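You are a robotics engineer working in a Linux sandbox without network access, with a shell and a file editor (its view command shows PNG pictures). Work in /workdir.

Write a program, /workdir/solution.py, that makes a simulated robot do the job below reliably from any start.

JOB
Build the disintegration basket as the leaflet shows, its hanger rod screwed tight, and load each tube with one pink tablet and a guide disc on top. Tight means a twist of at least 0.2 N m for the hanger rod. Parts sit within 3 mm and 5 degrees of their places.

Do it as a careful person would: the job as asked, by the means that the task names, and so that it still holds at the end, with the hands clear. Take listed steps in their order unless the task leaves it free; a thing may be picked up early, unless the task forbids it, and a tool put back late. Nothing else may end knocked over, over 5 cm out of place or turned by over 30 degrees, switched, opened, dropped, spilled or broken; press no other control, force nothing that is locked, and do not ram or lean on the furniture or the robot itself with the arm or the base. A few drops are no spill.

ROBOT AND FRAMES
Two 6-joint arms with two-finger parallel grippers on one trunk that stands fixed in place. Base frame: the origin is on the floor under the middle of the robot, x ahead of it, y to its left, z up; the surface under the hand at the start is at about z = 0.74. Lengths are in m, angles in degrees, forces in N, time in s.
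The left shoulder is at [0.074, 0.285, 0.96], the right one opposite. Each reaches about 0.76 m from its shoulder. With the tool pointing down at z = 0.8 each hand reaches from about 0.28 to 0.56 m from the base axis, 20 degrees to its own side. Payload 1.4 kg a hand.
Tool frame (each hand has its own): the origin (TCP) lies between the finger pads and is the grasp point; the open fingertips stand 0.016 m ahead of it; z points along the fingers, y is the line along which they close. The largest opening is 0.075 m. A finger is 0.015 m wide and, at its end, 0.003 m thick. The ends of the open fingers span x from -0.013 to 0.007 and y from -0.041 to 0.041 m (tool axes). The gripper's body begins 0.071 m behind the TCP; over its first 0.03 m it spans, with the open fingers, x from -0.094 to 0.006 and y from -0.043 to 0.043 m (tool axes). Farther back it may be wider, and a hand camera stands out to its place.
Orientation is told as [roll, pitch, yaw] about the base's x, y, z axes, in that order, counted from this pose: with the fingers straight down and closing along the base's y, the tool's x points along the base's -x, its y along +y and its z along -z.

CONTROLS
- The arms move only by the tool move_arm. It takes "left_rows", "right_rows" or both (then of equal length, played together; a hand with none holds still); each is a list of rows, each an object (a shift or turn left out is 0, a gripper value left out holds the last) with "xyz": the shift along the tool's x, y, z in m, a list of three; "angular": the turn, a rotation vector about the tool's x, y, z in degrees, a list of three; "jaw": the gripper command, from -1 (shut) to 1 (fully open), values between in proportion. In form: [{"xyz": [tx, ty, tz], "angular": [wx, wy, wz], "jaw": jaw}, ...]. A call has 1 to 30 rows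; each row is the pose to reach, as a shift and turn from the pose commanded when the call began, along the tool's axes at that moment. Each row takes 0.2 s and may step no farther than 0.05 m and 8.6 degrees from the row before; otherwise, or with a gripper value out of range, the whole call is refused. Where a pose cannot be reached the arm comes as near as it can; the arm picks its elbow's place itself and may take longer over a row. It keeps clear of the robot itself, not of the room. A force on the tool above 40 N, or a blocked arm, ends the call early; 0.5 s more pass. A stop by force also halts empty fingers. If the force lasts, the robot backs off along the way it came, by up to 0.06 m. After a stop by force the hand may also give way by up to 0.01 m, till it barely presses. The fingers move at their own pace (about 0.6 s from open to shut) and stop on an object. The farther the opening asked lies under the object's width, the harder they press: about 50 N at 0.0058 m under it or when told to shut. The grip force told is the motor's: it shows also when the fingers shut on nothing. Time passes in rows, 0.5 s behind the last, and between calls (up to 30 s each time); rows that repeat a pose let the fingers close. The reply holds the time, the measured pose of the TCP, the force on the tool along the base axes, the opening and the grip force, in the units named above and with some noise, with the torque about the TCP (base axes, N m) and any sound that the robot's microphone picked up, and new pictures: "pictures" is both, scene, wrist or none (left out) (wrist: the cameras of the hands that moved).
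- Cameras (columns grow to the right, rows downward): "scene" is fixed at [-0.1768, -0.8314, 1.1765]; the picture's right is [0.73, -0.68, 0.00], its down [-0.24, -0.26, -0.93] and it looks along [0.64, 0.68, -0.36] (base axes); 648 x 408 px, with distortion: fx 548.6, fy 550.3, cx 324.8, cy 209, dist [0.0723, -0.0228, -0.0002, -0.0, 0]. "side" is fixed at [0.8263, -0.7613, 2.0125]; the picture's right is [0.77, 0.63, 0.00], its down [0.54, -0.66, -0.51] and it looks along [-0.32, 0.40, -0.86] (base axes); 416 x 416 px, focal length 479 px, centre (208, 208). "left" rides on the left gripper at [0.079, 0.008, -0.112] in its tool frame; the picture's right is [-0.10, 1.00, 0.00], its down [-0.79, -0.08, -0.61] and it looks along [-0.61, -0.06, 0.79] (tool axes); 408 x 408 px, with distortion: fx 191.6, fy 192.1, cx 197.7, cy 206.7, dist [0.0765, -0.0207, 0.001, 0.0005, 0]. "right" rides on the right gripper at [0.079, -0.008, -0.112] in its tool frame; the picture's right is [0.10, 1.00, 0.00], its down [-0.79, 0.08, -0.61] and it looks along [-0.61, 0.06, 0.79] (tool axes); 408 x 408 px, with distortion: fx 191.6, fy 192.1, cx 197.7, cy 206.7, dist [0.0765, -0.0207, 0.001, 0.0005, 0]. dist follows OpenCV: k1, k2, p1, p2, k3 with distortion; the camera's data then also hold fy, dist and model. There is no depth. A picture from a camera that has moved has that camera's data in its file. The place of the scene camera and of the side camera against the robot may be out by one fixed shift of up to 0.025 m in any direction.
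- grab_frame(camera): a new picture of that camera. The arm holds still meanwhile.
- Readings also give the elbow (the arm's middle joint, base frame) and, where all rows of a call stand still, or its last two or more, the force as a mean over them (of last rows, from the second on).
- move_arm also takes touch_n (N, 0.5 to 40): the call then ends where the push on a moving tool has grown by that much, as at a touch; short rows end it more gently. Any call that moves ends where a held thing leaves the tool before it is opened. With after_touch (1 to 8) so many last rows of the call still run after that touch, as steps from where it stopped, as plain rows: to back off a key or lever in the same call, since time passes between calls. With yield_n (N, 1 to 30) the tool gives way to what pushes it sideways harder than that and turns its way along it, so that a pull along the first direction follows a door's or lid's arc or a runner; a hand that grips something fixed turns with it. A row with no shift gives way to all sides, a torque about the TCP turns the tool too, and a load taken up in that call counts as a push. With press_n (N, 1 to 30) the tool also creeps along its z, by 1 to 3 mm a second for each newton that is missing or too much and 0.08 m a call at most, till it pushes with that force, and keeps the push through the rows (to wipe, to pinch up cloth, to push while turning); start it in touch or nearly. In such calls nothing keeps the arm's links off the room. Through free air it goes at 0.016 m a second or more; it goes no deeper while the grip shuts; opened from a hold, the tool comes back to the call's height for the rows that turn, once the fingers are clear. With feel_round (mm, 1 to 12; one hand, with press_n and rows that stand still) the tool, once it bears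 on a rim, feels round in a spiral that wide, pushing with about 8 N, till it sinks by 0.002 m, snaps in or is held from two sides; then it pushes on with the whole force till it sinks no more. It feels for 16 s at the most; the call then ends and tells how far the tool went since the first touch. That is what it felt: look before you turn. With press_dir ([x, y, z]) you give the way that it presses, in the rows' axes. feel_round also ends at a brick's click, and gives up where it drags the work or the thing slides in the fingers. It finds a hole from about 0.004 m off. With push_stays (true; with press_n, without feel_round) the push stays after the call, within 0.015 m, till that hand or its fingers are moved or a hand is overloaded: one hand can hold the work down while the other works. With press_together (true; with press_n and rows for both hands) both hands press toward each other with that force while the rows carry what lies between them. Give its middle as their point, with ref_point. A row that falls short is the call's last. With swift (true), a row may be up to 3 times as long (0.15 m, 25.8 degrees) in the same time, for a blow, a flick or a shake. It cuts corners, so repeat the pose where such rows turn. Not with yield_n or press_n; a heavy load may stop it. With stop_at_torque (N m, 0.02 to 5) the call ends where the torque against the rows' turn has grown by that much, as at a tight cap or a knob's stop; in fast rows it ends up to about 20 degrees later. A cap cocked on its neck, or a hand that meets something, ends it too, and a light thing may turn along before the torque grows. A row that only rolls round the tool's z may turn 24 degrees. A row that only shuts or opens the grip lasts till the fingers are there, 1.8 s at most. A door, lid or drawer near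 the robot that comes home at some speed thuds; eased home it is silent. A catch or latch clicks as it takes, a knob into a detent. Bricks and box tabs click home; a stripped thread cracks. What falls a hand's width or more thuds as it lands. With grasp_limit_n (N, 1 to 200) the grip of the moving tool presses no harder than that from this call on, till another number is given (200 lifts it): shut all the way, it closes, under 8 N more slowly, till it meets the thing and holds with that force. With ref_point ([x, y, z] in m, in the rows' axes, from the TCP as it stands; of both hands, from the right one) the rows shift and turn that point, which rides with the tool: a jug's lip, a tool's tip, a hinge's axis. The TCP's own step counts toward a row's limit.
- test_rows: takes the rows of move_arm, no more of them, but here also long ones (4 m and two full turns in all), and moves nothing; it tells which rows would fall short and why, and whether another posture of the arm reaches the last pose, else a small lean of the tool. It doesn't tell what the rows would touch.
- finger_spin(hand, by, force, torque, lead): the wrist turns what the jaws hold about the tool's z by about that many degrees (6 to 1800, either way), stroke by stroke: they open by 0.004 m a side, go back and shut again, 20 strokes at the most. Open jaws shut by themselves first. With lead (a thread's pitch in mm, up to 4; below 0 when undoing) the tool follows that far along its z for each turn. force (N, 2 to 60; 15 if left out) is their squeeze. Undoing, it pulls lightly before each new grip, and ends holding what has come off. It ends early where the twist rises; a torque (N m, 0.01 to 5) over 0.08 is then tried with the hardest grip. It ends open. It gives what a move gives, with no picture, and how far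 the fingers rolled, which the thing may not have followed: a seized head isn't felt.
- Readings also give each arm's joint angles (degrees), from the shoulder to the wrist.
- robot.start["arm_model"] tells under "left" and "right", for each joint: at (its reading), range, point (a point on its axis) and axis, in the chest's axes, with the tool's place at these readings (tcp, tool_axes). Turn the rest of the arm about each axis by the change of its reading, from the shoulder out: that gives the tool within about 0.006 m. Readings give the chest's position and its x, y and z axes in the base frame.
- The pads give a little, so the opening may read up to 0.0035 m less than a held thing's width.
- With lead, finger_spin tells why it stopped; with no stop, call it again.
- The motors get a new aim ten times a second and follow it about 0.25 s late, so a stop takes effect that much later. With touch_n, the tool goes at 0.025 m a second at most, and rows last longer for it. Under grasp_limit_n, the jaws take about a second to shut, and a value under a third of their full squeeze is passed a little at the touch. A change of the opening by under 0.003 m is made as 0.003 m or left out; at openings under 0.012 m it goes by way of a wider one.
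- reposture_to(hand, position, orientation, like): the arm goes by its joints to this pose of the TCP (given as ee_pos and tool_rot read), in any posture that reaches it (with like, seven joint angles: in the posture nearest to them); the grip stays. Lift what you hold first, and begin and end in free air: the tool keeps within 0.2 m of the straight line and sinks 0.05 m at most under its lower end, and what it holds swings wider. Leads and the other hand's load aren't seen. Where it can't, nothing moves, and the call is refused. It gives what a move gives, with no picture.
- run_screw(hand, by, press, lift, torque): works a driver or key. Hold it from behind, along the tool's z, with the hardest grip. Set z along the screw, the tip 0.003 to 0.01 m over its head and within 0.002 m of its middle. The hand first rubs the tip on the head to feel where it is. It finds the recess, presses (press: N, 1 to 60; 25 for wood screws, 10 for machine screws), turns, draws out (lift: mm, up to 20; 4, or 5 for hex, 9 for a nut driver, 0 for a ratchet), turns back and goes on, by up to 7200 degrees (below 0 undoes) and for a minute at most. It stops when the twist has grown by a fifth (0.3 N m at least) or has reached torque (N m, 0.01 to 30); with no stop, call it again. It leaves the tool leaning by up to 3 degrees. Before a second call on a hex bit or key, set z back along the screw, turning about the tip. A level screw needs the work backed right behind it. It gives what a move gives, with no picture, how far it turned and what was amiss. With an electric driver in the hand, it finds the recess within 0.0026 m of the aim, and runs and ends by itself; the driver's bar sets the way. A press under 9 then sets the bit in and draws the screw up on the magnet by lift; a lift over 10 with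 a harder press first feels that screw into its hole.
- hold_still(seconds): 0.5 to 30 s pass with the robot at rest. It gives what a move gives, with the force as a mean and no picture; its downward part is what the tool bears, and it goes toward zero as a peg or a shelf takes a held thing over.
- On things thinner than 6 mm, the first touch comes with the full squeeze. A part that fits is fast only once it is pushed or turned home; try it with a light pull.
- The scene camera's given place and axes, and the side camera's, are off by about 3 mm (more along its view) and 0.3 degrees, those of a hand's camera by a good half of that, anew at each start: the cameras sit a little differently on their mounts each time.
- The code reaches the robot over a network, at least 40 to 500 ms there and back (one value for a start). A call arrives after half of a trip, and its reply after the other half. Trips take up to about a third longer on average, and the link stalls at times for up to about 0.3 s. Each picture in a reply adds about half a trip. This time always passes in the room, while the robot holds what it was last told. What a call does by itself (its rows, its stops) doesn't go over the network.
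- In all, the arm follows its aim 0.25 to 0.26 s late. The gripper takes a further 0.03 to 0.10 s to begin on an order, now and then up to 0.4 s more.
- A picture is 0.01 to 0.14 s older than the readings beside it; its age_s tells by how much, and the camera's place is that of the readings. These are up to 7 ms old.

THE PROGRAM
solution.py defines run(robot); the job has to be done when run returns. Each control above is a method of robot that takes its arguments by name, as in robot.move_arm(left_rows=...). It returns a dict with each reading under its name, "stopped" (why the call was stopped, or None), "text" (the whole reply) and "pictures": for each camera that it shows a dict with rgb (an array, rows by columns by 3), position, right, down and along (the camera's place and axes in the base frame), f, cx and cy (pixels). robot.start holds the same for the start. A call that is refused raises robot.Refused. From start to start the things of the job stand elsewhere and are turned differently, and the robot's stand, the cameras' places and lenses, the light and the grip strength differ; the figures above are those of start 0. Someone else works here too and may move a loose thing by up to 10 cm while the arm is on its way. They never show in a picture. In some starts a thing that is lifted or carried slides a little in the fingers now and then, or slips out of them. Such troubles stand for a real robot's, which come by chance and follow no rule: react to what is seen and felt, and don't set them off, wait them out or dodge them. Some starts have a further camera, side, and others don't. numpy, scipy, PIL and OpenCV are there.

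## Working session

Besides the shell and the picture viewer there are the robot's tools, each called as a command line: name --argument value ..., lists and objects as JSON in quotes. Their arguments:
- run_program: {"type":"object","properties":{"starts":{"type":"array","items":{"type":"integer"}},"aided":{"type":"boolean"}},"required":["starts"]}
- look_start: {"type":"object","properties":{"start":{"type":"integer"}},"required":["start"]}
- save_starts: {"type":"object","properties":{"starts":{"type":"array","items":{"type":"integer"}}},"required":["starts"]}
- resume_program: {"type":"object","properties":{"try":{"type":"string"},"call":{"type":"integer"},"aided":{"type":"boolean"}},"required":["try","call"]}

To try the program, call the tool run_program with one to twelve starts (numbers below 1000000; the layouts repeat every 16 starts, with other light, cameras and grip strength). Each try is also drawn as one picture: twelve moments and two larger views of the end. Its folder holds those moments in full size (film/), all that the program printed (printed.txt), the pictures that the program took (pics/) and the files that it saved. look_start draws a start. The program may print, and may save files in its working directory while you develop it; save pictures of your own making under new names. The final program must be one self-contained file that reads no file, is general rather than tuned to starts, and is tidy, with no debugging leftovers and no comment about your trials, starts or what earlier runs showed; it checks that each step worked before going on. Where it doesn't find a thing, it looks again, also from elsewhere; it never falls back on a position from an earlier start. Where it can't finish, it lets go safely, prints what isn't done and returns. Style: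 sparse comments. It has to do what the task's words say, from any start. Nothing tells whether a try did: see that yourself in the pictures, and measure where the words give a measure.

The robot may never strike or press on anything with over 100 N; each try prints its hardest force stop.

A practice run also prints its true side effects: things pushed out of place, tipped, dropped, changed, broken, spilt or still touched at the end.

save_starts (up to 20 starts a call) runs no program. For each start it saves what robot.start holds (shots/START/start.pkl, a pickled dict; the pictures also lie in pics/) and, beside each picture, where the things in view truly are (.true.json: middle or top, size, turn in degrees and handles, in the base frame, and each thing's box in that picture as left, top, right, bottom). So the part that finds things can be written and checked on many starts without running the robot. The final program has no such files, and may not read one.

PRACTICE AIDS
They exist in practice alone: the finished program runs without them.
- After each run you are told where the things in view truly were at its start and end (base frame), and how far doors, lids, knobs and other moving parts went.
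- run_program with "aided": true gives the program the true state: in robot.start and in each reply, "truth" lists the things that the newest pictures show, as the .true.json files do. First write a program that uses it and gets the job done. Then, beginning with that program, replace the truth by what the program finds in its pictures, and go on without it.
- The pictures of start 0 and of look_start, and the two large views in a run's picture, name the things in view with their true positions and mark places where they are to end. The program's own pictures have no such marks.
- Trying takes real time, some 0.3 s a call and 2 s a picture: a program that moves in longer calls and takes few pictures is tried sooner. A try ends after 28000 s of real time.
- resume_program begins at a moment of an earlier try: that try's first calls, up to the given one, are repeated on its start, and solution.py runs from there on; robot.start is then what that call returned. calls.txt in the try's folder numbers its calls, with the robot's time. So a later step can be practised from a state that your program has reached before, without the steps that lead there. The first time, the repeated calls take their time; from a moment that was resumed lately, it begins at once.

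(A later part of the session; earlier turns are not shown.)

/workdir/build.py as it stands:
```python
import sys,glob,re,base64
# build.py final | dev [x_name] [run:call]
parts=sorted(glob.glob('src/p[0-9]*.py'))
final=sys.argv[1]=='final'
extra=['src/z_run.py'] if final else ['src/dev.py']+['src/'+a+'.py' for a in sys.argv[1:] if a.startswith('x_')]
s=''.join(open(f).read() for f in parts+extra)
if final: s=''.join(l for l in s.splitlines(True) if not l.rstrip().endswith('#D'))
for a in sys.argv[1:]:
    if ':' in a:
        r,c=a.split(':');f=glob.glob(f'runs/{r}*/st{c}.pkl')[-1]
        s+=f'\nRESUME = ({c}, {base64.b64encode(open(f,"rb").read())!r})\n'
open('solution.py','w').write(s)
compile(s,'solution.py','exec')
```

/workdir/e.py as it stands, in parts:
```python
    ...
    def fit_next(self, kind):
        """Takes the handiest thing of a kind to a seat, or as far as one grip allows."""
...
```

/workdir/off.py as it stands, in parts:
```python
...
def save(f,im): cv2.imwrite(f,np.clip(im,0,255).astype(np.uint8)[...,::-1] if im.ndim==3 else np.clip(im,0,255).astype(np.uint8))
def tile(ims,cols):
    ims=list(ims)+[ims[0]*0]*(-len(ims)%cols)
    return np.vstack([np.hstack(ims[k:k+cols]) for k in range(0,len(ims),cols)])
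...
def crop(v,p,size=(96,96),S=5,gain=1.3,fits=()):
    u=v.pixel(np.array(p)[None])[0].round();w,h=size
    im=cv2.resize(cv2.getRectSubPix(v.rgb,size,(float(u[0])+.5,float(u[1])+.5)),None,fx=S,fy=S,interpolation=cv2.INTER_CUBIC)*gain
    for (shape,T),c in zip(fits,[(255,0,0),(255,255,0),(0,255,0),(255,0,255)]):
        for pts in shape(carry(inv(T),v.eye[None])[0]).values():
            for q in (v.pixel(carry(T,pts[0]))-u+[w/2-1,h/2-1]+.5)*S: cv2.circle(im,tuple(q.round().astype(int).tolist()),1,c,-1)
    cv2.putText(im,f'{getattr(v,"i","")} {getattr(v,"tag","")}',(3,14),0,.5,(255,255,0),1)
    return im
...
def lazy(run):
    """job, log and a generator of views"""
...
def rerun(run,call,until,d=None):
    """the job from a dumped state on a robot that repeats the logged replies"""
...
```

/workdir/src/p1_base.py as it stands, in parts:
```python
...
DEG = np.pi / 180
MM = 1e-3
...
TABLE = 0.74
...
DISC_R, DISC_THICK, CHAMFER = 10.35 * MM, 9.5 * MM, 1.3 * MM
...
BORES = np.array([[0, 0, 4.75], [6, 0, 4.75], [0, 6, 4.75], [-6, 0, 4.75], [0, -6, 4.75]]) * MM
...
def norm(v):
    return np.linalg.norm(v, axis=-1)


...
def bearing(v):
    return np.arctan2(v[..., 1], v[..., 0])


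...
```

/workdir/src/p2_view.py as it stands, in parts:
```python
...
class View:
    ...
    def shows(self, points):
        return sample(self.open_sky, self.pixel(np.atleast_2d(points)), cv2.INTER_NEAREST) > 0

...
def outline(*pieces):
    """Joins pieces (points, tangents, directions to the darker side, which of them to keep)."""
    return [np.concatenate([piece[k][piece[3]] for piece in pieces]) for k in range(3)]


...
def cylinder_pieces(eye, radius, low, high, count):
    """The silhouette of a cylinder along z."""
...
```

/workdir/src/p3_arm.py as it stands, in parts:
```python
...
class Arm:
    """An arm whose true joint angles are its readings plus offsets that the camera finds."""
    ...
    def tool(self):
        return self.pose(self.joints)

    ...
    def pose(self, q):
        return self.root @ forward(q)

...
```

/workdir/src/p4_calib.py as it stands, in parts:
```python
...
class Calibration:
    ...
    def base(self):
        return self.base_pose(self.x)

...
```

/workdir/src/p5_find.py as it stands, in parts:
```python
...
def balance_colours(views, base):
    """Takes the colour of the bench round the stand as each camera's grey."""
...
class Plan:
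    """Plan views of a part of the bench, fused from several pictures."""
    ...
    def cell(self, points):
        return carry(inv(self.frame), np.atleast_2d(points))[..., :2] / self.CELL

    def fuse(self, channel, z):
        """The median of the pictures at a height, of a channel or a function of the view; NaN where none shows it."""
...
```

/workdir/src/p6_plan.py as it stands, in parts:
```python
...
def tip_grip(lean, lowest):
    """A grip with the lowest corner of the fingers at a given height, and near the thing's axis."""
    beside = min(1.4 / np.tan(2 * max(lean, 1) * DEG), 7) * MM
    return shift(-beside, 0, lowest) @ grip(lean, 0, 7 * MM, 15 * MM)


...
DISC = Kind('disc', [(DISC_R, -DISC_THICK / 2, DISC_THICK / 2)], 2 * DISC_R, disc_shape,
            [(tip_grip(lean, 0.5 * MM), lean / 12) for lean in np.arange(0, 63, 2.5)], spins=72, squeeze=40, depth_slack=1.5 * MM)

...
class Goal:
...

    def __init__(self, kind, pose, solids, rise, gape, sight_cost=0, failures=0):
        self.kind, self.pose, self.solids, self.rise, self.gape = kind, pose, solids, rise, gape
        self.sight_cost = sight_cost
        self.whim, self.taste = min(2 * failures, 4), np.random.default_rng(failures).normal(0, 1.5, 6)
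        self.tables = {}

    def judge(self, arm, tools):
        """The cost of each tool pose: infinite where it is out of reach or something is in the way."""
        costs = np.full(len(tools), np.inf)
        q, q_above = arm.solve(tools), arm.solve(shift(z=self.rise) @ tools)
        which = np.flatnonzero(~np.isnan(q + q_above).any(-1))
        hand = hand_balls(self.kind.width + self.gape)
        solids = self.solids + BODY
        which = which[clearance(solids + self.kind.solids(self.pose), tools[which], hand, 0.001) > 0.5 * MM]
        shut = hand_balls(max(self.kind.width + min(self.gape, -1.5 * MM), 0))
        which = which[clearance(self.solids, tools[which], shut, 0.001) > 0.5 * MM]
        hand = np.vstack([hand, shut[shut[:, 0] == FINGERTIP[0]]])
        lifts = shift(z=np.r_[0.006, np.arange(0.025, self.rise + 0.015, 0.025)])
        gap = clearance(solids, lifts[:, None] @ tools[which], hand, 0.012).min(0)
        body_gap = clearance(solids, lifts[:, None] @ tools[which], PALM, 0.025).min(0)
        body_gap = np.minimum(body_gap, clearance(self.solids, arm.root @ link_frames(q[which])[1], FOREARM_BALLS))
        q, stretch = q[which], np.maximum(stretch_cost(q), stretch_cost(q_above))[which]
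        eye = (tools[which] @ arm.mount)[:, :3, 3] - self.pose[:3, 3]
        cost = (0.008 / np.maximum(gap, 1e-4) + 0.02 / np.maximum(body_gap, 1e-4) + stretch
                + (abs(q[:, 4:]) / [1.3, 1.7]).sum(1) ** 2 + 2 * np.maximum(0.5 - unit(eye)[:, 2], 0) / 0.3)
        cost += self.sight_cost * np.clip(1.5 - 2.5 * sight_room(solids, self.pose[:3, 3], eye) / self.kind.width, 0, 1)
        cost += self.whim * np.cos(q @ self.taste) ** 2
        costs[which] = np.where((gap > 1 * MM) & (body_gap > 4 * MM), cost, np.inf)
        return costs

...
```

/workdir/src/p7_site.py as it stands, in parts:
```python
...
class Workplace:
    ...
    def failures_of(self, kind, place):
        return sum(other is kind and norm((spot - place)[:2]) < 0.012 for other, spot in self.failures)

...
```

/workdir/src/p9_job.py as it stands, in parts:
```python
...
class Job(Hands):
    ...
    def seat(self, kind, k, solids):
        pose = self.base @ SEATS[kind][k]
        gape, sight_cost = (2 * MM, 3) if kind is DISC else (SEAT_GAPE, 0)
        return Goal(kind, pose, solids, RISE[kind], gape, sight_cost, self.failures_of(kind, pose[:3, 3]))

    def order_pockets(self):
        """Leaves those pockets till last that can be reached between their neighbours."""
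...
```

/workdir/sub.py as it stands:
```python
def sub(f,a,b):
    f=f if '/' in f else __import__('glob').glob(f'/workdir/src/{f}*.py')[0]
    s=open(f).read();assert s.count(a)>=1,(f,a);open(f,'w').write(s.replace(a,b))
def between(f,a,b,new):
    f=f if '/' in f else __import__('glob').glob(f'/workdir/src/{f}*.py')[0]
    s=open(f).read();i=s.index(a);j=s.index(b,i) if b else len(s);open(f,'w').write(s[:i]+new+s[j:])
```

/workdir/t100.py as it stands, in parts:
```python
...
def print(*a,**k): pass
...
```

View /workdir/v/a.png

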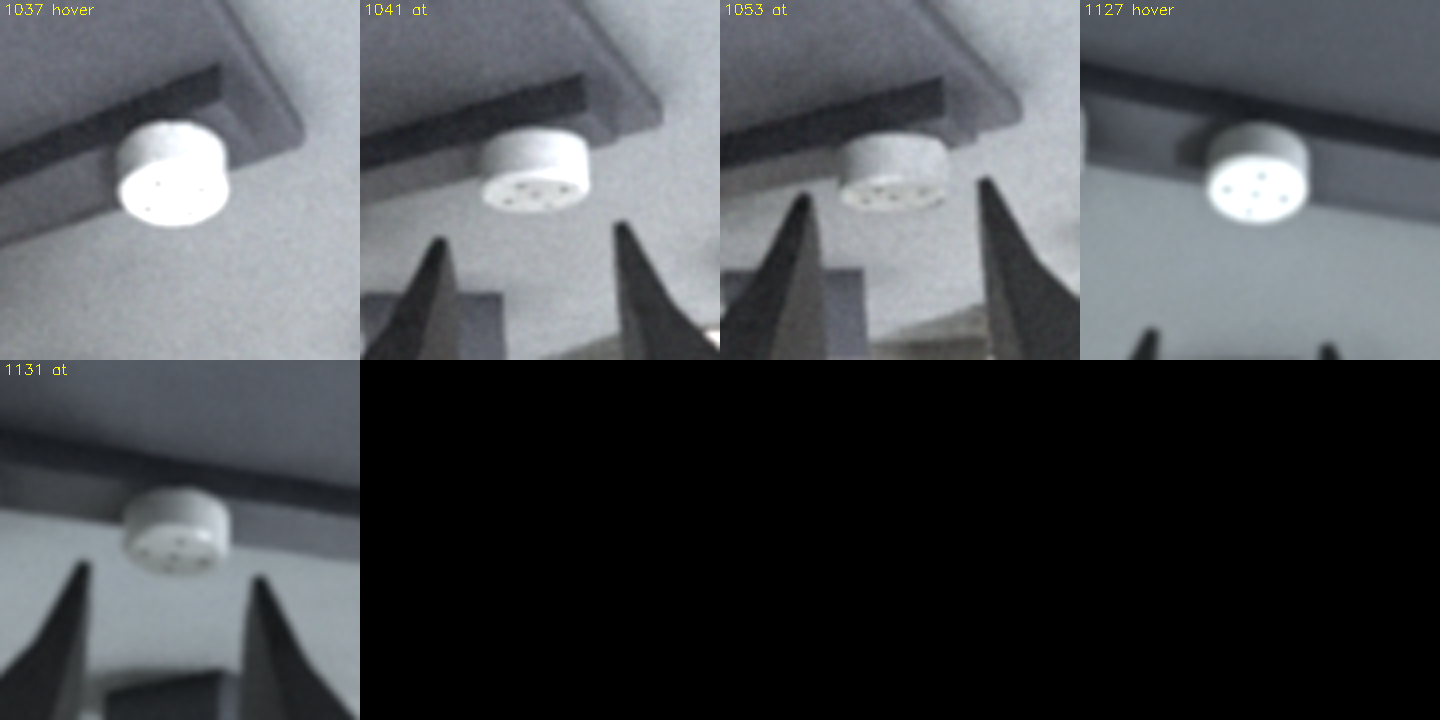

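```bash
cd /workdir && grep -h "^TUBE" runs/04[0-9]*/dbg.txt runs/05*/dbg.txt | grep True | sed 's/.*True, *\([0-9]*\), *\([0-9]*\)).*/\2/' | awk '{printf "%d\n", ($1+2)/5}' | sort -n | uniq -c | awk '{printf "%d:%d ",$2*5,$1}'; echo; cat > t117.py <<'EOF'
from off import *
ims=[]
for run,call,until in (('052_start127',1033,1053),('052_start127',1073,1100),('052_start127',1147,1175)):
    job=rerun(run,call,until)
    import builtins
    seen=[]
    orig=Arm.jaws
    def jaws(s,*a,**k): raise Stop
    look=Arm.look
    def lk(s):
        v=look(s);seen.append(v);return v
    Arm.look=lk;Arm.jaws=jaws;print=lambda *a,**k:None
    try: job.fit_next(DISC)
    except Stop: pass
    Arm.look=look;Arm.jaws=orig;print=_print
    v=seen[-1];t=min((t for t in job.loose if t.kind is DISC),key=lambda t:norm(t.place-v.tool[:3,3]))
    def cyl(eye): return {'g':outline(*cylinder_pieces(eye,DISC_R,-DISC_THICK/2,DISC_THICK/2-CHAMFER,28)),'b':[BORES]}
    tips=np.array([[x,s*(v.opening/2*1e3+y),15] for x in (7,0,-7) for s in(-1,1) for y in (0,3)])*MM
    ims.append(crop(v,t.place,(64,64),8,1.2,[(cyl,t.pose),(lambda e:{'g':[tips]},v.tool)]))
save('v/a.png',tile(ims,3))
EOF
python3 t117.py
```

```text
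0:2 10:3 15:5 20:1 25:4 30:12 35:96 40:34 45:16 50:6 55:5 60:1 65:1 70:1 75:2 80:2 
DISC 1 [420.94 -96.6  758.98] ('left', 12.0, True, 43, 43) call 1033
  go right 1 22 -26 [ 237. -399. 1000.] [-30.  -5. 106.  80.   0.   0.]
  go left 9 30 -16 [417. -93. 810.] [-48.  41.  97.  -0.  -1.  -2.]
  sight disc 1.0 28 [-0.45 -0.41  0.04] 0.1
   glide [ 0.14 -0.54 -0.57 -0.43  0.26  0.14] lead [-5.57 -1.17 -5.78  0.   -0.   -0.  ] 0.0 [-0.5, 1.2, 0.7] 
   glide [-1.13 -0.76 -0.77 -0.44  0.27  0.24] lead [-5.68 -0.76 -5.35  0.   -0.   -0.  ] 0.0 [0.9, -0.4, 0.0] 
   glide [-0.78 -1.33  1.68 -0.43  0.27  0.11] lead [-3.28  1.22 -4.77  0.   -0.   -0.  ] 0.23 [-0.2, -0.5, 1.4] 
  sight disc 0.93 26 [-0.36  0.1  -0.69] -0.0
   glide [-0.64 -0.72 -0.41 -0.45  0.11  0.14] lead [-2.34  2.54 -6.03  0.   -0.   -0.  ] 0.27 [-0.7, 1.2, 0.4] 
   glide [-0.54 -0.7  -0.15 -0.37  0.18  0.1 ] lead [-1.69  3.24 -5.73  0.   -0.   -0.  ] 0.3 [0.0, 0.1, 0.8] 
   glide [-0.13 -0.37  0.15 -0.44  0.11  0.1 ] lead [-1.29  3.77 -5.61  0.   -0.   -0.  ] 0.3 [-0.7, 0.5, 1.0] 
   glide [-0.31 -0.15 -0.79 -0.37  0.18  0.1 ] lead [-1.19  4.05 -5.73  0.   -0.   -0.  ] 0.3 [-1.4, -0.2, 0.8] 
   glide [ 0.28  0.44  2.28 -0.45 -0.02  0.17] lead [-0.96  4.16 -5.13  0.   -0.   -0.  ] 0.3 [-0.6, 0.2, 0.2] 
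   glide [-0.19  0.79 -1.28 -0.31  0.13  0.09] lead [-2.71  2.42 -6.85  0.    0.   -0.  ] 0.18 [-0.1, 0.7, 0.5] 
   glide [-0.13  0.83 -1.28 -0.31  0.13  0.14] lead [-2.57  1.82 -5.89  0.    0.   -0.  ] 0.13 [-1.4, 0.8, 1.3] 
   glide [-0.3   0.87 -0.82 -0.11  0.34  0.12] lead [-3.12  0.6  -4.93  0.    0.   -0.  ] 0.05 [-0.2, 1.5, 0.1] 
   glide [ 0.77 -0.02  1.24 -0.32  0.13  0.24] lead [-2.9  -0.05 -4.32  0.    0.   -0.  ] 0.03 [-1.2, 0.8, 1.5] 
   glide [ 1.   -0.39  0.34 -0.38  0.06  0.17] lead [-3.65 -0.19 -5.24  0.    0.   -0.  ] 0.0 [0.3, 1.9, -0.1] 
   glide [ 0.98 -0.45  0.42 -0.31  0.13  0.15] lead [-1.6   0.04 -2.    0.    0.   -0.  ] 0.12 [-0.6, 1.4, 0.6] 
  tips 5.658568000333676 [ 0.98 -0.45  0.42]Traceback (most recent call last):
  File "/workdir/t117.py", line 15, in <module>
    Arm.look=look;Arm.jaws=orig;print=_print
                                      ^^^^^^
NameError: name '_print' is not defined. Did you mean: 'print'?
```

View /workdir/v/a.png

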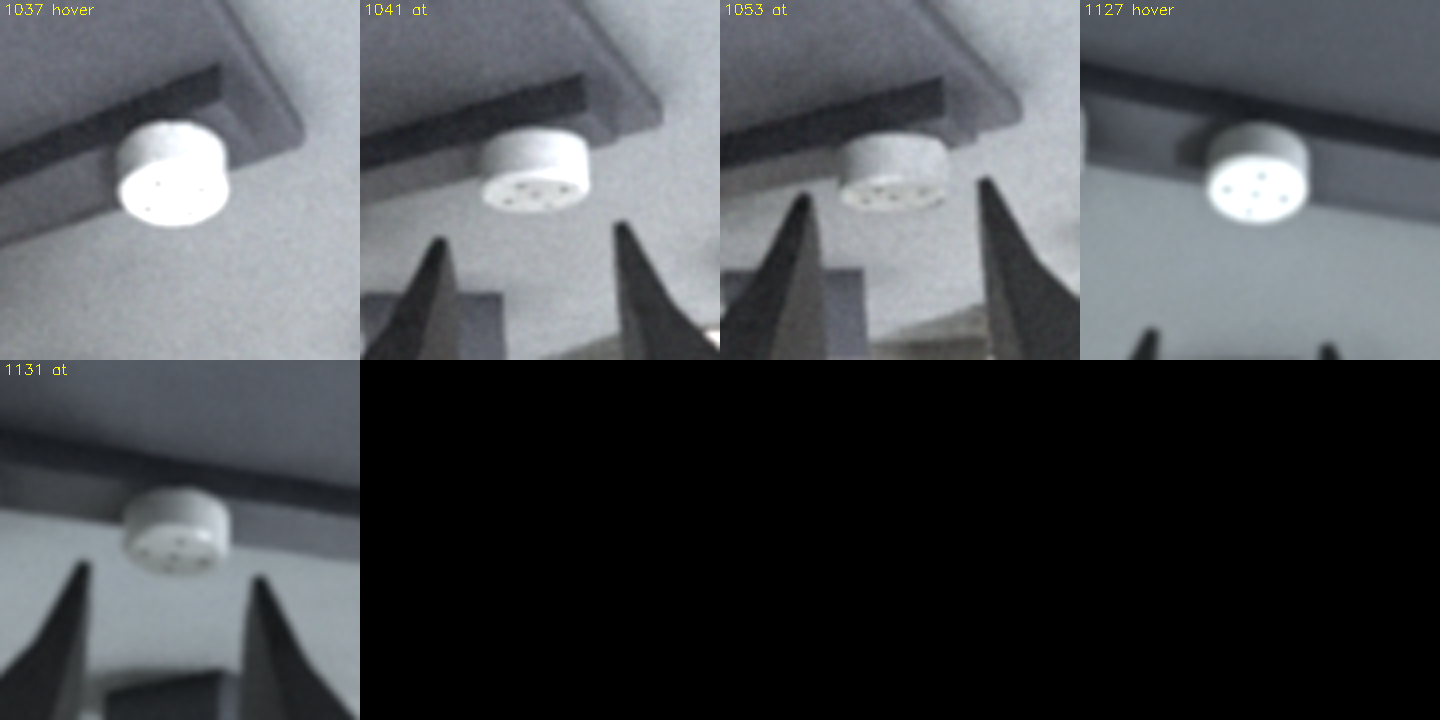

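```bash
cd /workdir && sed -i 's/;print=lambda \*a,\*\*k:None//; s/;print=_print//' t117.py && python3 t117.py > /dev/null; for r in runs/04[0-9]* runs/05*; do grep -H "^TUBE" $r/dbg.txt 2>/dev/null| grep -E "True, *[0-9]+, *(6[3-9]|[78][0-9])\)" | cut -c1-120; done
```

```text
runs/043_start114/dbg.txt:TUBE 1 [364.36 275.23 753.  ] ('left', 13.7, True, 17, 74) call 254
runs/044_start124/dbg.txt:TUBE 1 [ 296.41 -124.69  752.5 ] ('right', 8.4, True, 21, 70) call 346
runs/044_start124/dbg.txt:TUBE 1 [537.31 231.36 752.55] ('left', 8.1, True, 24, 65) call 623
runs/050_start130/dbg.txt:TUBE 1 [364.39 275.18 752.71] ('left', 13.7, True, 17, 74) call 241
runs/052_start127/dbg.txt:TUBE 2 [826.78 274.81 778.95] ('left', 29.8, True, 79, 79) call 185
runs/052_start127/dbg.txt:TUBE 2 [825.45 275.13 778.78] ('left', 29.3, True, 79, 79) call 204
```

View /workdir/v/a.png

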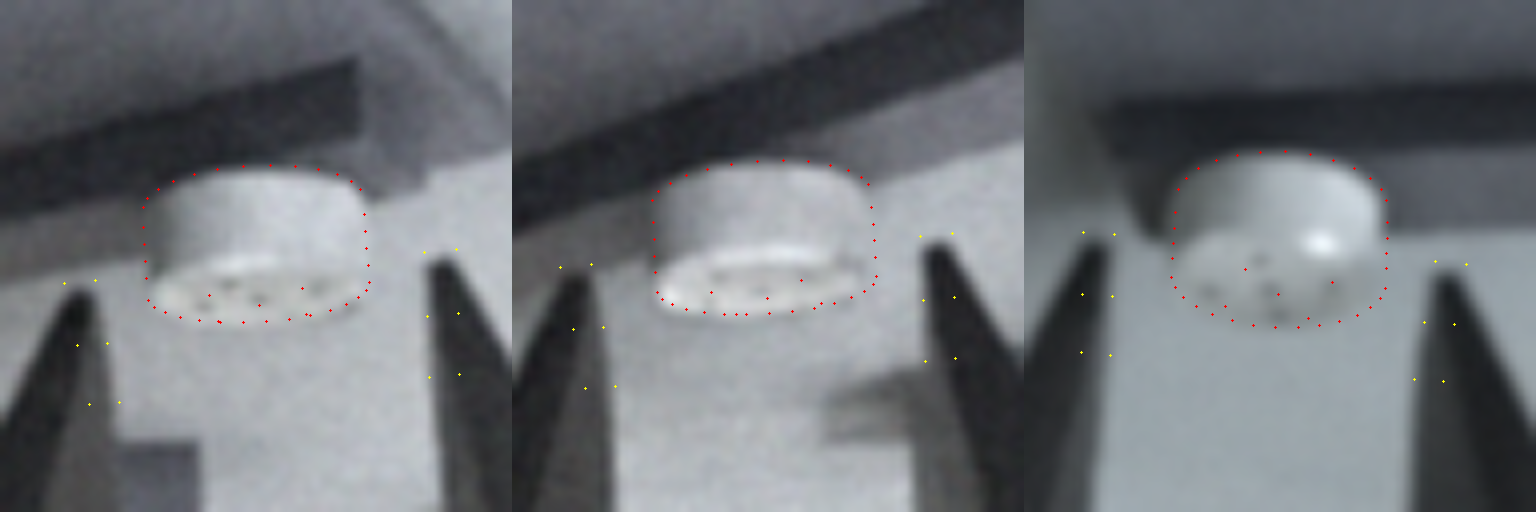

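```bash
cd /workdir && cat > e.py <<'EOF'
from sub import *
sub('p6','[(tip_grip(lean, 0.5 * MM), lean / 12) for lean in np.arange(0, 63, 2.5)], spins=72, squeeze=40, depth_slack=1.5 * MM)',
 '[(tip_grip(lean, np.interp(lean, (30, 45), (0.5, -0.3)) * MM), lean / 12) for lean in np.arange(0, 63, 2.5)],\n            spins=72, squeeze=40, depth_slack=1.5 * MM)')
sub('p6','sight_cost=0, failures=0):','sight_cost=0, failures=0, most_lean=np.pi):')
sub('p6','        self.sight_cost = sight_cost\n','        self.sight_cost, self.most_lean = sight_cost, most_lean\n')
sub('p6','np.flatnonzero(~np.isnan(q + q_above).any(-1))','np.flatnonzero(~np.isnan(q + q_above).any(-1) & (-tools[:, 2, 2] >= np.cos(self.most_lean)))')
sub('p9','self.failures_of(kind, pose[:3, 3]))\n\n    def order','self.failures_of(kind, pose[:3, 3]), 75.5 * DEG)\n\n    def order')
EOF
python3 e.py; grep -n -E "^ROD|SETB|DUMP 4|DUMP 5" runs/050_start133/dbg.txt | cut -c1-140 | head -20; cat > t118.py <<'EOF'
from off import *
job,gen,d=lazy('050_start133')
T=[(i,t) for i,(n,kw,r) in enumerate(d['log']) for t in r.get('truth',[]) if 'rod' in t['name'] and 'holder' not in t['name']]
print(T[0],T[-1]);t=T[-1][1]
p=np.array(t['centre'])
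V=[v for v in gen(470,560) if v.shows(p)[0]]
V.sort(key=lambda v:norm(v.eye-p))
print([(v.i,round(norm(v.eye-p),2)) for v in V])
save('v/a.png',tile([crop(v,p,(120,120),3,1.1) for v in V[:24:3]],4))
EOF
python3 t118.py
```

```text
63:DUMP 54
66:DUMP 54
69:DUMP 54
152:SETBACK the tube is not where it was call 119
537:DUMP 432
564:DUMP 448
601:DUMP 477
602:ROD 0 [ 651.66 -272.83  830.  ] ('right', 5.1, True, 35, 35) call 477
622:SETBACK the right arm was stopped: stopped in row 6 (right hand): the held thing left the tool; the commanded pose is now the measured o
623:DUMP 497
663:DUMP 530
664:ROD 0 [ 651.66 -272.83  830.  ] ('right', 5.5, True, 35, 35) call 530
667:SETBACK the rod is not where it was call 531
668:DUMP 531
688:DUMP 547
689:ROD 0 [ 649.73 -272.61  830.  ] ('right', 6.0, True, 40, 40) call 547
703:SETBACK the rod was missed call 561
704:DUMP 561
724:DUMP 577
725:ROD 0 [ 649.67 -272.7   830.  ] ('right', 5.7, True, 35, 35) call 577Traceback (most recent call last):
  File "/workdir/t118.py", line 4, in <module>
    print(T[0],T[-1]);t=T[-1][1]
          ~^^^
IndexError: list index out of range
```

View /workdir/v/a.png

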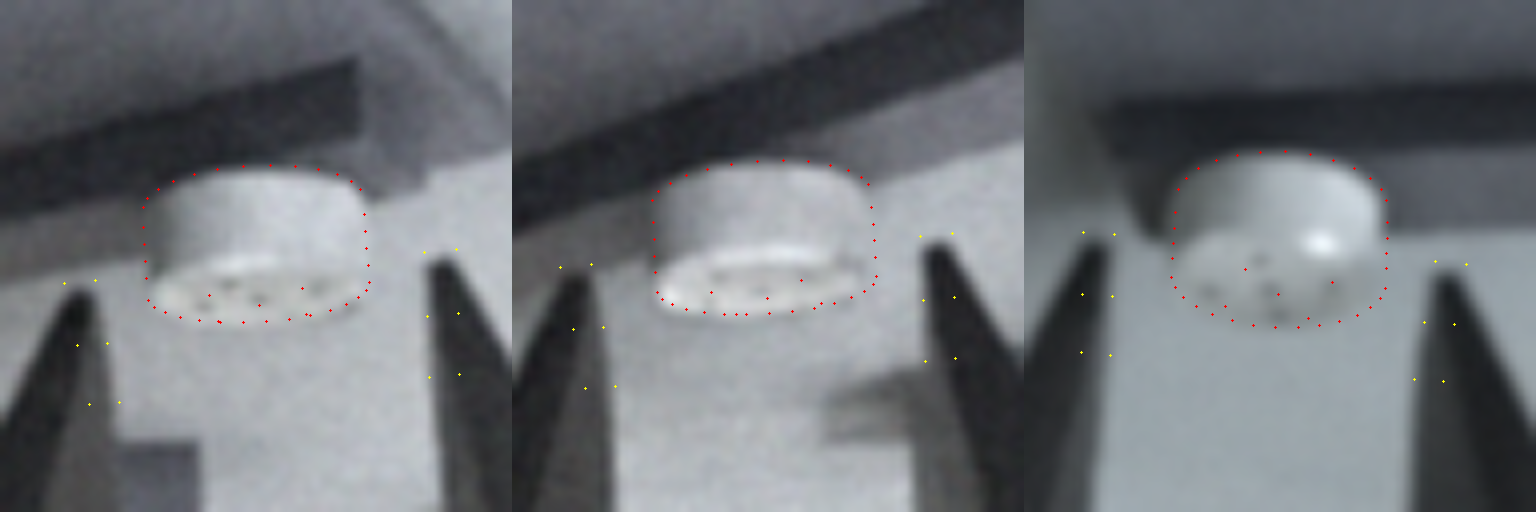

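```bash
cd /workdir && cat > t118.py <<'EOF'
from off import *
job,gen,d=lazy('050_start133')
V=list(gen(498,530));print([v.i for v in V]);balance_colours(V,job.base)
plan=Plan(V,job.base,-0.27,0.36,0.64)
g=np.nan_to_num(plan.fuse('grey',TABLE+0.009),nan=0)
im=cv2.resize(g*150,None,fx=2,fy=2,interpolation=cv2.INTER_CUBIC)
save('v/b.png',im);print(job.base[:3,3],bearing(job.base[:3,0])/DEG,plan.cell(np.array([[.75,-.1,.74],[.6517,-.273,.74]]))*2)
EOF
python3 t118.py; sed -n 602,625p runs/050_start133/dbg.txt | cut -c1-160
```

```text
[499, 500, 501, 502, 503, 504, 505, 507, 508, 509, 510, 511, 512, 513, 514, 515, 516, 517, 518, 519, 520, 521, 523, 524, 525, 526, 527, 528, 529, 530]
[ 0.55 -0.06  0.77] -0.03830205124907445 [[470.34 601.58]
 [372.16 428.52]]
ROD 0 [ 651.66 -272.83  830.  ] ('right', 5.1, True, 35, 35) call 477
  go left 6 30 -15 [ 241.  399. 1000.] [ 30.  -6. 106.  80.   0.   0.]
  go right 5 27 -6 [ 646. -273.  896.] [ 3. 57. 43. 45.  2.  2.]
  sight rod 0.53 78 [ 1.29 -0.    0.97] 2.6
   glide [ 1.25 -1.26  9.11 -0.2  -0.39 -0.21] lead [ 1.87 -1.64  4.89  0.   -0.    0.  ] 0.0 [-12.7, 0.3, -0.5] 
   glide [ 0.01 -1.69  1.   -0.28 -0.29 -0.38] lead [ 0.84  1.65 -1.94  0.    0.    0.  ] 0.21 [1.3, 1.0, 0.5] 
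   glide [ 0.4  -1.14  2.38 -0.28 -0.29 -0.37] lead [ 0.8   3.64 -2.69  0.    0.    0.  ] 0.3 [-0.8, 0.2, 1.0] 
  sight rod 0.62 93 [-0.12  0.02 -0.19] 2.1
   glide [ 0.66 -0.06  0.28 -0.21 -0.31 -0.21] lead [ 0.5   4.5  -4.48  0.    0.    0.  ] 0.3 [0.1, -0.3, 1.5] 
   glide [-0.31 -0.15 -0.73 -0.21 -0.22 -0.28] lead [ 0.01  4.54 -4.69  0.    0.    0.  ] 0.27 [0.9, -0.6, 1.2] 
   glide [ 0.19 -0.16  1.28 -0.21 -0.31 -0.31] lead [ 0.24  4.65 -4.14  0.    0.    0.  ] 0.3 [-0.1, 0.4, 0.4] 
   glide [-0.55 -0.05 -2.25 -0.2  -0.11 -0.21] lead [ 0.09  4.77 -5.1   0.    0.    0.  ] 0.3 [-0.3, 0.0, 0.8] 
  tips 82.81478246943823 [-0.55 -0.05 -2.25]
  width 0.0248 45.6
   glide [-1.3   0.9  -6.97 -0.19  0.08 -0.21] lead [ 0.51  4.81 -3.41  0.    0.    0.  ] 0.3 [6.4, 0.3, -1.3] 
   glide [-2.54  1.27 -5.28 -0.17  0.68 -0.03] lead [1.59 1.8  1.82 0.   0.   0.  ] 0.03 [-2.1, 0.3, -1.4] 
   glide [-2.52  0.83 -6.89 -0.17  0.78 -0.11] lead [ 3.51  0.65  5.78  0.13 -0.51  0.03] 0.0 [0.5, 0.8, -2.8] 
   glide [-3.9   2.1  -1.4   0.08  0.87  0.04] lead [ 5.4   0.03 10.94  0.26 -1.09  0.11] 0.02 [17.9, 1.1, -0.6] 
   glide [-0.89 -1.03 -1.89  0.01  0.2  -0.08] lead [ 8.33 -1.68 11.99  0.2  -1.74  0.07] 0.0 [-0.1, 0.7, -2.0] 
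  go right 8 22 -4 [545. -64. 975.] [25. 42. 53. 50. -3. -4.]
SETBACK the right arm was stopped: stopped in row 6 (right hand): the held thing left the tool; the commanded pose is now the measured one call 497
DUMP 497
   glide [-0.56 -1.17  2.4   0.15 -0.45  0.06] lead [-0. -0. -0.  0. -0. -0.] 0.0 [-0.7, -0.4, 0.5] 
  go right 1 17 -35 [ 295. -394.  980.] [-21.   7.  97.  76.   0.   0.]
```

View /workdir/v/b.png

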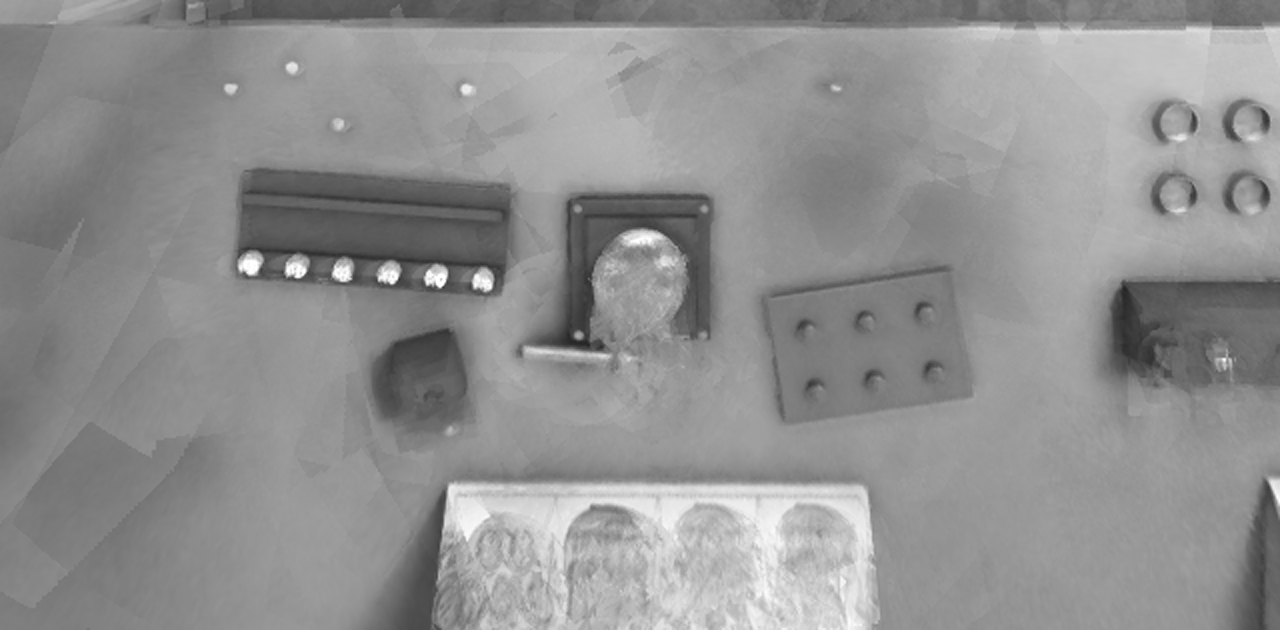

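```bash
cd /workdir && grep -c most_lean src/p6_plan.py && grep -n "75.5" src/p9_job.py && python3 build.py dev && echo built
```

```text
3
24:        return Goal(kind, pose, solids, RISE[kind], gape, sight_cost, self.failures_of(kind, pose[:3, 3]), 75.5 * DEG)
built
```

run_program --starts '[143,137,138,149,142,139]' --aided true

```text
start 143: the program ran to its end; ended at 1830 s after 863 calls; force stops 0; side effects: none; picture: runs/053_start143/film.png
truly, at the start (base frame, m): basket tube middle [0.64, 0.039, 0.779], turned 164.0 degrees; pink test tablet middle [0.452, -0.039, 0.743], turned 4.0 degrees; guide disc middle [0.414, -0.096, 0.759], turned -112.0 degrees; basket tube middle [0.675, 0.292, 0.779], turned 69.0 degrees; pink test tablet middle [0.282, -0.083, 0.743], turned 73.0 degrees; guide disc middle [0.397, -0.138, 0.759], turned -112.0 degrees; basket tube middle [0.728, -0.148, 0.779], turned 127.0 degrees; pink test tablet middle [0.567, -0.164, 0.743], turned -163.0 degrees; guide disc middle [0.379, -0.181, 0.759], turned -112.0 degrees; basket tube middle [0.815, 0.278, 0.779], turned 57.0 degrees; pink test tablet middle [0.353, 0.005, 0.743], turned -47.0 degrees; guide disc middle [0.362, -0.224, 0.759], turned -112.0 degrees; basket tube middle [0.57, 0.107, 0.779], turned 54.0 degrees; pink test tablet middle [0.322, -0.108, 0.749], turned -7.0 degrees; guide disc middle [0.345, -0.266, 0.759], turned -112.0 degrees; basket tube middle [0.586, 0.219, 0.779], turned -37.0 degrees
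truly, at the end (base frame, m): basket tube middle [0.565, -0.034, 0.799], turned 128.0 degrees; pink test tablet middle [0.452, -0.039, 0.743], turned 4.0 degrees; guide disc middle [0.414, -0.096, 0.759], turned -112.0 degrees; basket tube middle [0.571, -0.064, 0.799], turned 34.0 degrees; pink test tablet middle [0.282, -0.083, 0.743], turned 73.0 degrees; guide disc middle [0.397, -0.138, 0.759], turned -112.0 degrees; basket tube middle [0.587, -0.012, 0.799], turned 140.0 degrees; guide disc middle [0.382, -0.182, 0.759], turned -112.0 degrees; basket tube middle [0.127, -0.345, 0.753], turned -125.0 degrees; pink test tablet middle [0.353, 0.005, 0.743], turned -47.0 degrees; guide disc middle [0.362, -0.224, 0.759], turned -112.0 degrees; basket tube middle [0.623, -0.051, 0.799], turned 50.0 degrees; pink test tablet middle [0.322, -0.108, 0.749], turned -7.0 degrees; guide disc middle [0.345, -0.266, 0.759], turned -112.0 degrees; basket tube middle [0.617, -0.02, 0.799], turned -83.0 degrees; pink test tablet middle [0.315, -0.18, 0.757], turned -131.0 degrees

start 137: the program ran to its end; ended at 2043 s after 914 calls; force stops 2, the hardest at 40 N; side effects: none; picture: runs/053_start137/film.png
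truly, at the start (base frame, m): basket tube middle [0.419, 0.123, 0.779], turned 101.0 degrees; pink test tablet middle [0.303, -0.277, 0.743], turned 72.0 degrees; guide disc middle [0.436, -0.283, 0.759], turned -89.0 degrees; basket tube middle [0.373, -0.188, 0.779], turned -53.0 degrees; pink test tablet middle [0.494, -0.293, 0.743], turned -146.0 degrees; guide disc middle [0.437, -0.329, 0.759], turned -89.0 degrees; basket tube middle [0.597, 0.009, 0.779], turned 98.0 degrees; pink test tablet middle [0.48, -0.008, 0.743], turned -21.0 degrees; guide disc middle [0.438, -0.375, 0.759], turned -89.0 degrees; basket tube middle [0.522, 0.294, 0.753], turned -178.0 degrees; pink test tablet middle [0.466, -0.226, 0.743], turned 147.0 degrees; guide disc middle [0.439, -0.421, 0.759], turned -89.0 degrees; basket tube middle [0.653, 0.287, 0.779], turned -169.0 degrees; pink test tablet middle [0.721, -0.394, 0.743], turned 79.0 degrees; guide disc middle [0.44, -0.467, 0.759], turned -89.0 degrees; basket tube middle [0.542, 0.001, 0.779], turned 15.0 degrees
truly, at the end (base frame, m): basket tube middle [0.527, -0.095, 0.799], turned 130.0 degrees; guide disc middle [0.473, -0.126, 0.771], turned -66.0 degrees; basket tube middle [0.526, -0.126, 0.799], turned -55.0 degrees; guide disc middle [0.473, -0.094, 0.771], turned -124.0 degrees; basket tube middle [0.474, -0.095, 0.799], turned 107.0 degrees; guide disc middle [0.499, -0.141, 0.771], turned -129.0 degrees; basket tube middle [0.499, -0.141, 0.799], turned -106.0 degrees; guide disc middle [0.5, -0.079, 0.771], turned 53.0 degrees; basket tube middle [0.474, -0.126, 0.799], turned 121.0 degrees; pink test tablet middle [0.473, -0.126, 0.763], turned 121.0 degrees; guide disc middle [0.526, -0.126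, 0.771], turned -55.0 degrees; basket tube middle [0.5, -0.079, 0.799], turned 14.0 degrees; guide disc middle [0.527, -0.095, 0.771], turned -59.0 degrees; top plate middle [0.5, -0.111, 0.845], turned 149.0 degrees; hanger rod middle [0.5, -0.11, 0.83], turned -81.0 degrees; collection cup middle [0.35, 0.426, 0.746], turned -90.0 degrees
undone []

start 138: the program ran to its end; ended at 1788 s after 827 calls; force stops 0; side effects: none; picture: runs/053_start138/film.png
truly, at the start (base frame, m): basket tube middle [0.501, 0.215, 0.787], turned 9.0 degrees; pink test tablet middle [0.24, -0.292, 0.743], turned -34.0 degrees; guide disc middle [0.357, -0.151, 0.759], turned -84.0 degrees; basket tube middle [0.502, 0.365, 0.779], turned 149.0 degrees; pink test tablet middle [0.315, -0.142, 0.749], turned 140.0 degrees; guide disc middle [0.362, -0.197, 0.759], turned -84.0 degrees; basket tube middle [0.313, 0.371, 0.779], turned 2.0 degrees; pink test tablet middle [0.48, -0.266, 0.743], turned -11.0 degrees; guide disc middle [0.366, -0.243, 0.759], turned -84.0 degrees; basket tube middle [0.25, -0.022, 0.779], turned -115.0 degrees; pink test tablet middle [0.387, -0.098, 0.743], turned 169.0 degrees; guide disc middle [0.371, -0.288, 0.759], turned -84.0 degrees; basket tube middle [0.324, -0.009, 0.779], turned 10.0 degrees; pink test tablet middle [0.454, -0.389, 0.743], turned 43.0 degrees; guide disc middle [0.376, -0.334, 0.759], turned -84.0 degrees; basket tube middle [0.301, 0.076, 0.779], turned 173.0 degrees
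truly, at the end (base frame, m): basket tube middle [0.451, 0.021, 0.799], turned -10.0 degrees; pink test tablet middle [0.424, 0.004, 0.763], turned 36.0 degrees; guide disc middle [0.423, 0.006, 0.771], turned -56.0 degrees; basket tube middle [0.424, -0.026, 0.799], turned 108.0 degrees; guide disc middle [0.449, -0.041, 0.771], turned -162.0 degrees; basket tube middle [0.424, 0.006, 0.799], turned -127.0 degrees; pink test tablet middle [0.478, -0.025, 0.763], turned -22.0 degrees; guide disc middle [0.477, -0.026, 0.771], turned -92.0 degrees; basket tube middle [0.45, -0.041, 0.799], turned -165.0 degrees; guide disc middle [0.423, -0.025, 0.771], turned -54.0 degrees; basket tube middle [0.477, 0.005, 0.799], turned 20.0 degrees; pink test tablet middle [0.424, -0.025, 0.763], turned 82.0 degrees; guide disc middle [0.477, 0.005, 0.771], turned -45.0 degrees; basket tube middle [0.477, -0.026, 0.799], turned -168.0 degrees; pink test tablet middle [0.478, 0.007, 0.763], turned -73.0 degrees; guide disc middle [0.451, 0.02, 0.771], turned 1.0 degrees
undone []

start 149: the program ran to its end; ended at 2914 s after 1145 calls; force stops 0; side effects: none; picture: runs/053_start149/film.png
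truly, at the start (base frame, m): basket tube middle [0.432, 0.055, 0.779], turned 114.0 degrees; pink test tablet middle [0.371, -0.474, 0.743], turned 2.0 degrees; guide disc middle [0.553, -0.216, 0.759], turned -94.0 degrees; basket tube middle [0.708, 0.024, 0.753], turned -176.0 degrees; pink test tablet middle [0.474, -0.058, 0.746], turned -90.0 degrees; guide disc middle [0.55, -0.262, 0.759], turned -94.0 degrees; basket tube middle [0.664, -0.142, 0.779], turned 58.0 degrees; pink test tablet middle [0.714, -0.255, 0.743], turned 175.0 degrees; guide disc middle [0.547, -0.308, 0.759], turned -94.0 degrees; basket tube middle [0.738, 0.158, 0.753], turned -53.0 degrees; pink test tablet middle [0.371, -0.235, 0.743], turned 53.0 degrees; guide disc middle [0.544, -0.354, 0.759], turned -94.0 degrees; basket tube middle [0.577, 0.341, 0.779], turned -168.0 degrees; pink test tablet middle [0.406, -0.365, 0.743], turned -32.0 degrees; guide disc middle [0.54, -0.4, 0.759], turned -94.0 degrees; basket tube middle [0.373, -0.09, 0.779], turned 16.0 degrees
truly, at the end (base frame, m): basket tube middle [0.576, -0.044, 0.799], turned 134.0 degrees; pink test tablet middle [0.551, -0.027, 0.763], turned 44.0 degrees; guide disc middle [0.576, -0.075, 0.776], turned -41.0 degrees; basket tube middle [0.549, -0.091, 0.799], turned 153.0 degrees; guide disc middle [0.576, -0.044, 0.771], turned -70.0 degrees; basket tube middle [0.523, -0.044, 0.799], turned 77.0 degrees; pink test tablet middle [0.576, -0.043, 0.763], turned -165.0 degrees; guide disc middle [0.522, -0.075, 0.771], turned -68.0 degrees; basket tube middle [0.55, -0.028, 0.799], turned 141.0 degrees; guide disc middle [0.523, -0.043, 0.771], turned -104.0 degrees; basket tube middle [0.522,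 -0.075, 0.799], turned 131.0 degrees; guide disc middle [0.549, -0.09, 0.771], turned 2.0 degrees; basket tube middle [0.576, -0.075, 0.799], turned 5.0 degrees; guide disc middle [0.549, -0.028, 0.771], turned -81.0 degrees; top plate middle [0.549, -0.06, 0.845], turned 90.0 degrees; hanger rod middle [0.55, -0.06, 0.83], turned -74.0 degrees
undone []

start 142: the program ran to its end; ended at 1891 s after 804 calls; force stops 0; side effects: none; picture: runs/053_start142/film.png
truly, at the start (base frame, m): basket tube middle [0.409, 0.181, 0.779], turned -45.0 degrees; pink test tablet middle [0.36, -0.208, 0.749], turned 13.0 degrees; guide disc middle [0.39, -0.105, 0.759], turned -90.0 degrees; basket tube middle [0.551, 0.348, 0.787], turned -178.0 degrees; pink test tablet middle [0.275, -0.219, 0.743], turned -122.0 degrees; guide disc middle [0.39, -0.151, 0.759], turned -90.0 degrees; basket tube middle [0.318, -0.014, 0.779], turned 173.0 degrees; pink test tablet middle [0.466, -0.149, 0.743], turned 11.0 degrees; guide disc middle [0.39, -0.197, 0.759], turned -90.0 degrees; basket tube middle [0.552, 0.069, 0.779], turned -96.0 degrees; pink test tablet middle [0.265, 0.021, 0.743], turned 25.0 degrees; guide disc middle [0.39, -0.243, 0.759], turned -90.0 degrees; basket tube middle [0.563, -0.012, 0.779], turned 78.0 degrees; pink test tablet middle [0.486, -0.287, 0.743], turned 74.0 degrees; guide disc middle [0.39, -0.289, 0.759], turned -90.0 degrees; basket tube middle [0.555, 0.183, 0.779], turned 156.0 degrees
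truly, at the end (base frame, m): basket tube middle [0.478, 0.055, 0.799], turned -55.0 degrees; pink test tablet middle [0.478, 0.055, 0.763], turned 22.0 degrees; guide disc middle [0.424, 0.056, 0.771], turned -73.0 degrees; basket tube middle [0.424, 0.024, 0.799], turned 142.0 degrees; pink test tablet middle [0.425, 0.055, 0.763], turned -82.0 degrees; guide disc middle [0.45, 0.07, 0.771], turned -126.0 degrees; basket tube middle [0.477, 0.024, 0.799], turned -157.0 degrees; pink test tablet middle [0.449, 0.071, 0.763], turned 69.0 degrees; guide disc middle [0.478, 0.023, 0.771], turned -81.0 degrees; basket tube middle [0.424, 0.056, 0.799], turned -86.0 degrees; pink test tablet middle [0.477, 0.024, 0.763], turned 66.0 degrees; guide disc middle [0.45, 0.008, 0.771], turned -156.0 degrees; basket tube middle [0.45, 0.009, 0.799], turned 77.0 degrees; pink test tablet middle [0.451, 0.008, 0.763], turned 83.0 degrees; guide disc middle [0.478, 0.055, 0.771], turned -54.0 degrees; basket tube middle [0.451, 0.07, 0.799], turned 136.0 degrees
undone []

start 139: the program ran to its end; ended at 1823 s after 855 calls; force stops 0; side effects: none; picture: runs/053_start139/film.png
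truly, at the start (base frame, m): basket tube middle [0.617, 0.264, 0.779], turned -51.0 degrees; pink test tablet middle [0.47, -0.287, 0.743], turned -146.0 degrees; guide disc middle [0.38, -0.237, 0.759], turned -83.0 degrees; basket tube middle [0.617, 0.018, 0.779], turned 155.0 degrees; pink test tablet middle [0.64, -0.048, 0.743], turned 170.0 degrees; guide disc middle [0.386, -0.283, 0.759], turned -83.0 degrees; basket tube middle [0.334, -0.024, 0.779], turned 90.0 degrees; pink test tablet middle [0.479, -0.401, 0.743], turned 19.0 degrees; guide disc middle [0.391, -0.329, 0.759], turned -83.0 degrees; basket tube middle [0.404, 0.044, 0.779], turned -82.0 degrees; pink test tablet middle [0.393, -0.095, 0.743], turned 155.0 degrees; guide disc middle [0.396, -0.375, 0.759], turned -83.0 degrees; basket tube middle [0.535, 0.05, 0.779], turned -64.0 degrees; pink test tablet middle [0.451, -0.146, 0.743], turned -105.0 degrees; guide disc middle [0.401, -0.42, 0.759], turned -83.0 degrees; basket tube middle [0.47, 0.04, 0.779], turned -76.0 degrees
truly, at the end (base frame, m): basket tube middle [0.473, -0.075, 0.799], turned -130.0 degrees; pink test tablet middle [0.526, -0.044, 0.763], turned -117.0 degrees; guide disc middle [0.473, -0.075, 0.771], turned -67.0 degrees; basket tube middle [0.499, -0.091, 0.799], turned 116.0 degrees; guide disc middle [0.5, -0.09, 0.771], turned -135.0 degrees; basket tube middle [0.526, -0.076, 0.799], turned 75.0 degrees; pink test tablet middle [0.528, -0.075, 0.763], turned 18.0 degrees; guide disc middle [0.526, -0.076, 0.771], turned -76.0 degrees; basket tube middle [0.527, -0.045, 0.799], turned -45.0 degrees; guide disc middle [0.474, -0.044, 0.771], turned -109.0 degrees; basket tube middle [0.473,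 -0.044, 0.799], turned -76.0 degrees; pink test tablet middle [0.499, -0.09, 0.763], turned -95.0 degrees; guide disc middle [0.526, -0.045, 0.771], turned -34.0 degrees; basket tube middle [0.5, -0.029, 0.799], turned -77.0 degrees; guide disc middle [0.5, -0.029, 0.771], turned -15.0 degrees; top plate middle [0.5, -0.06, 0.845], turned -90.0 degrees
undone []
```

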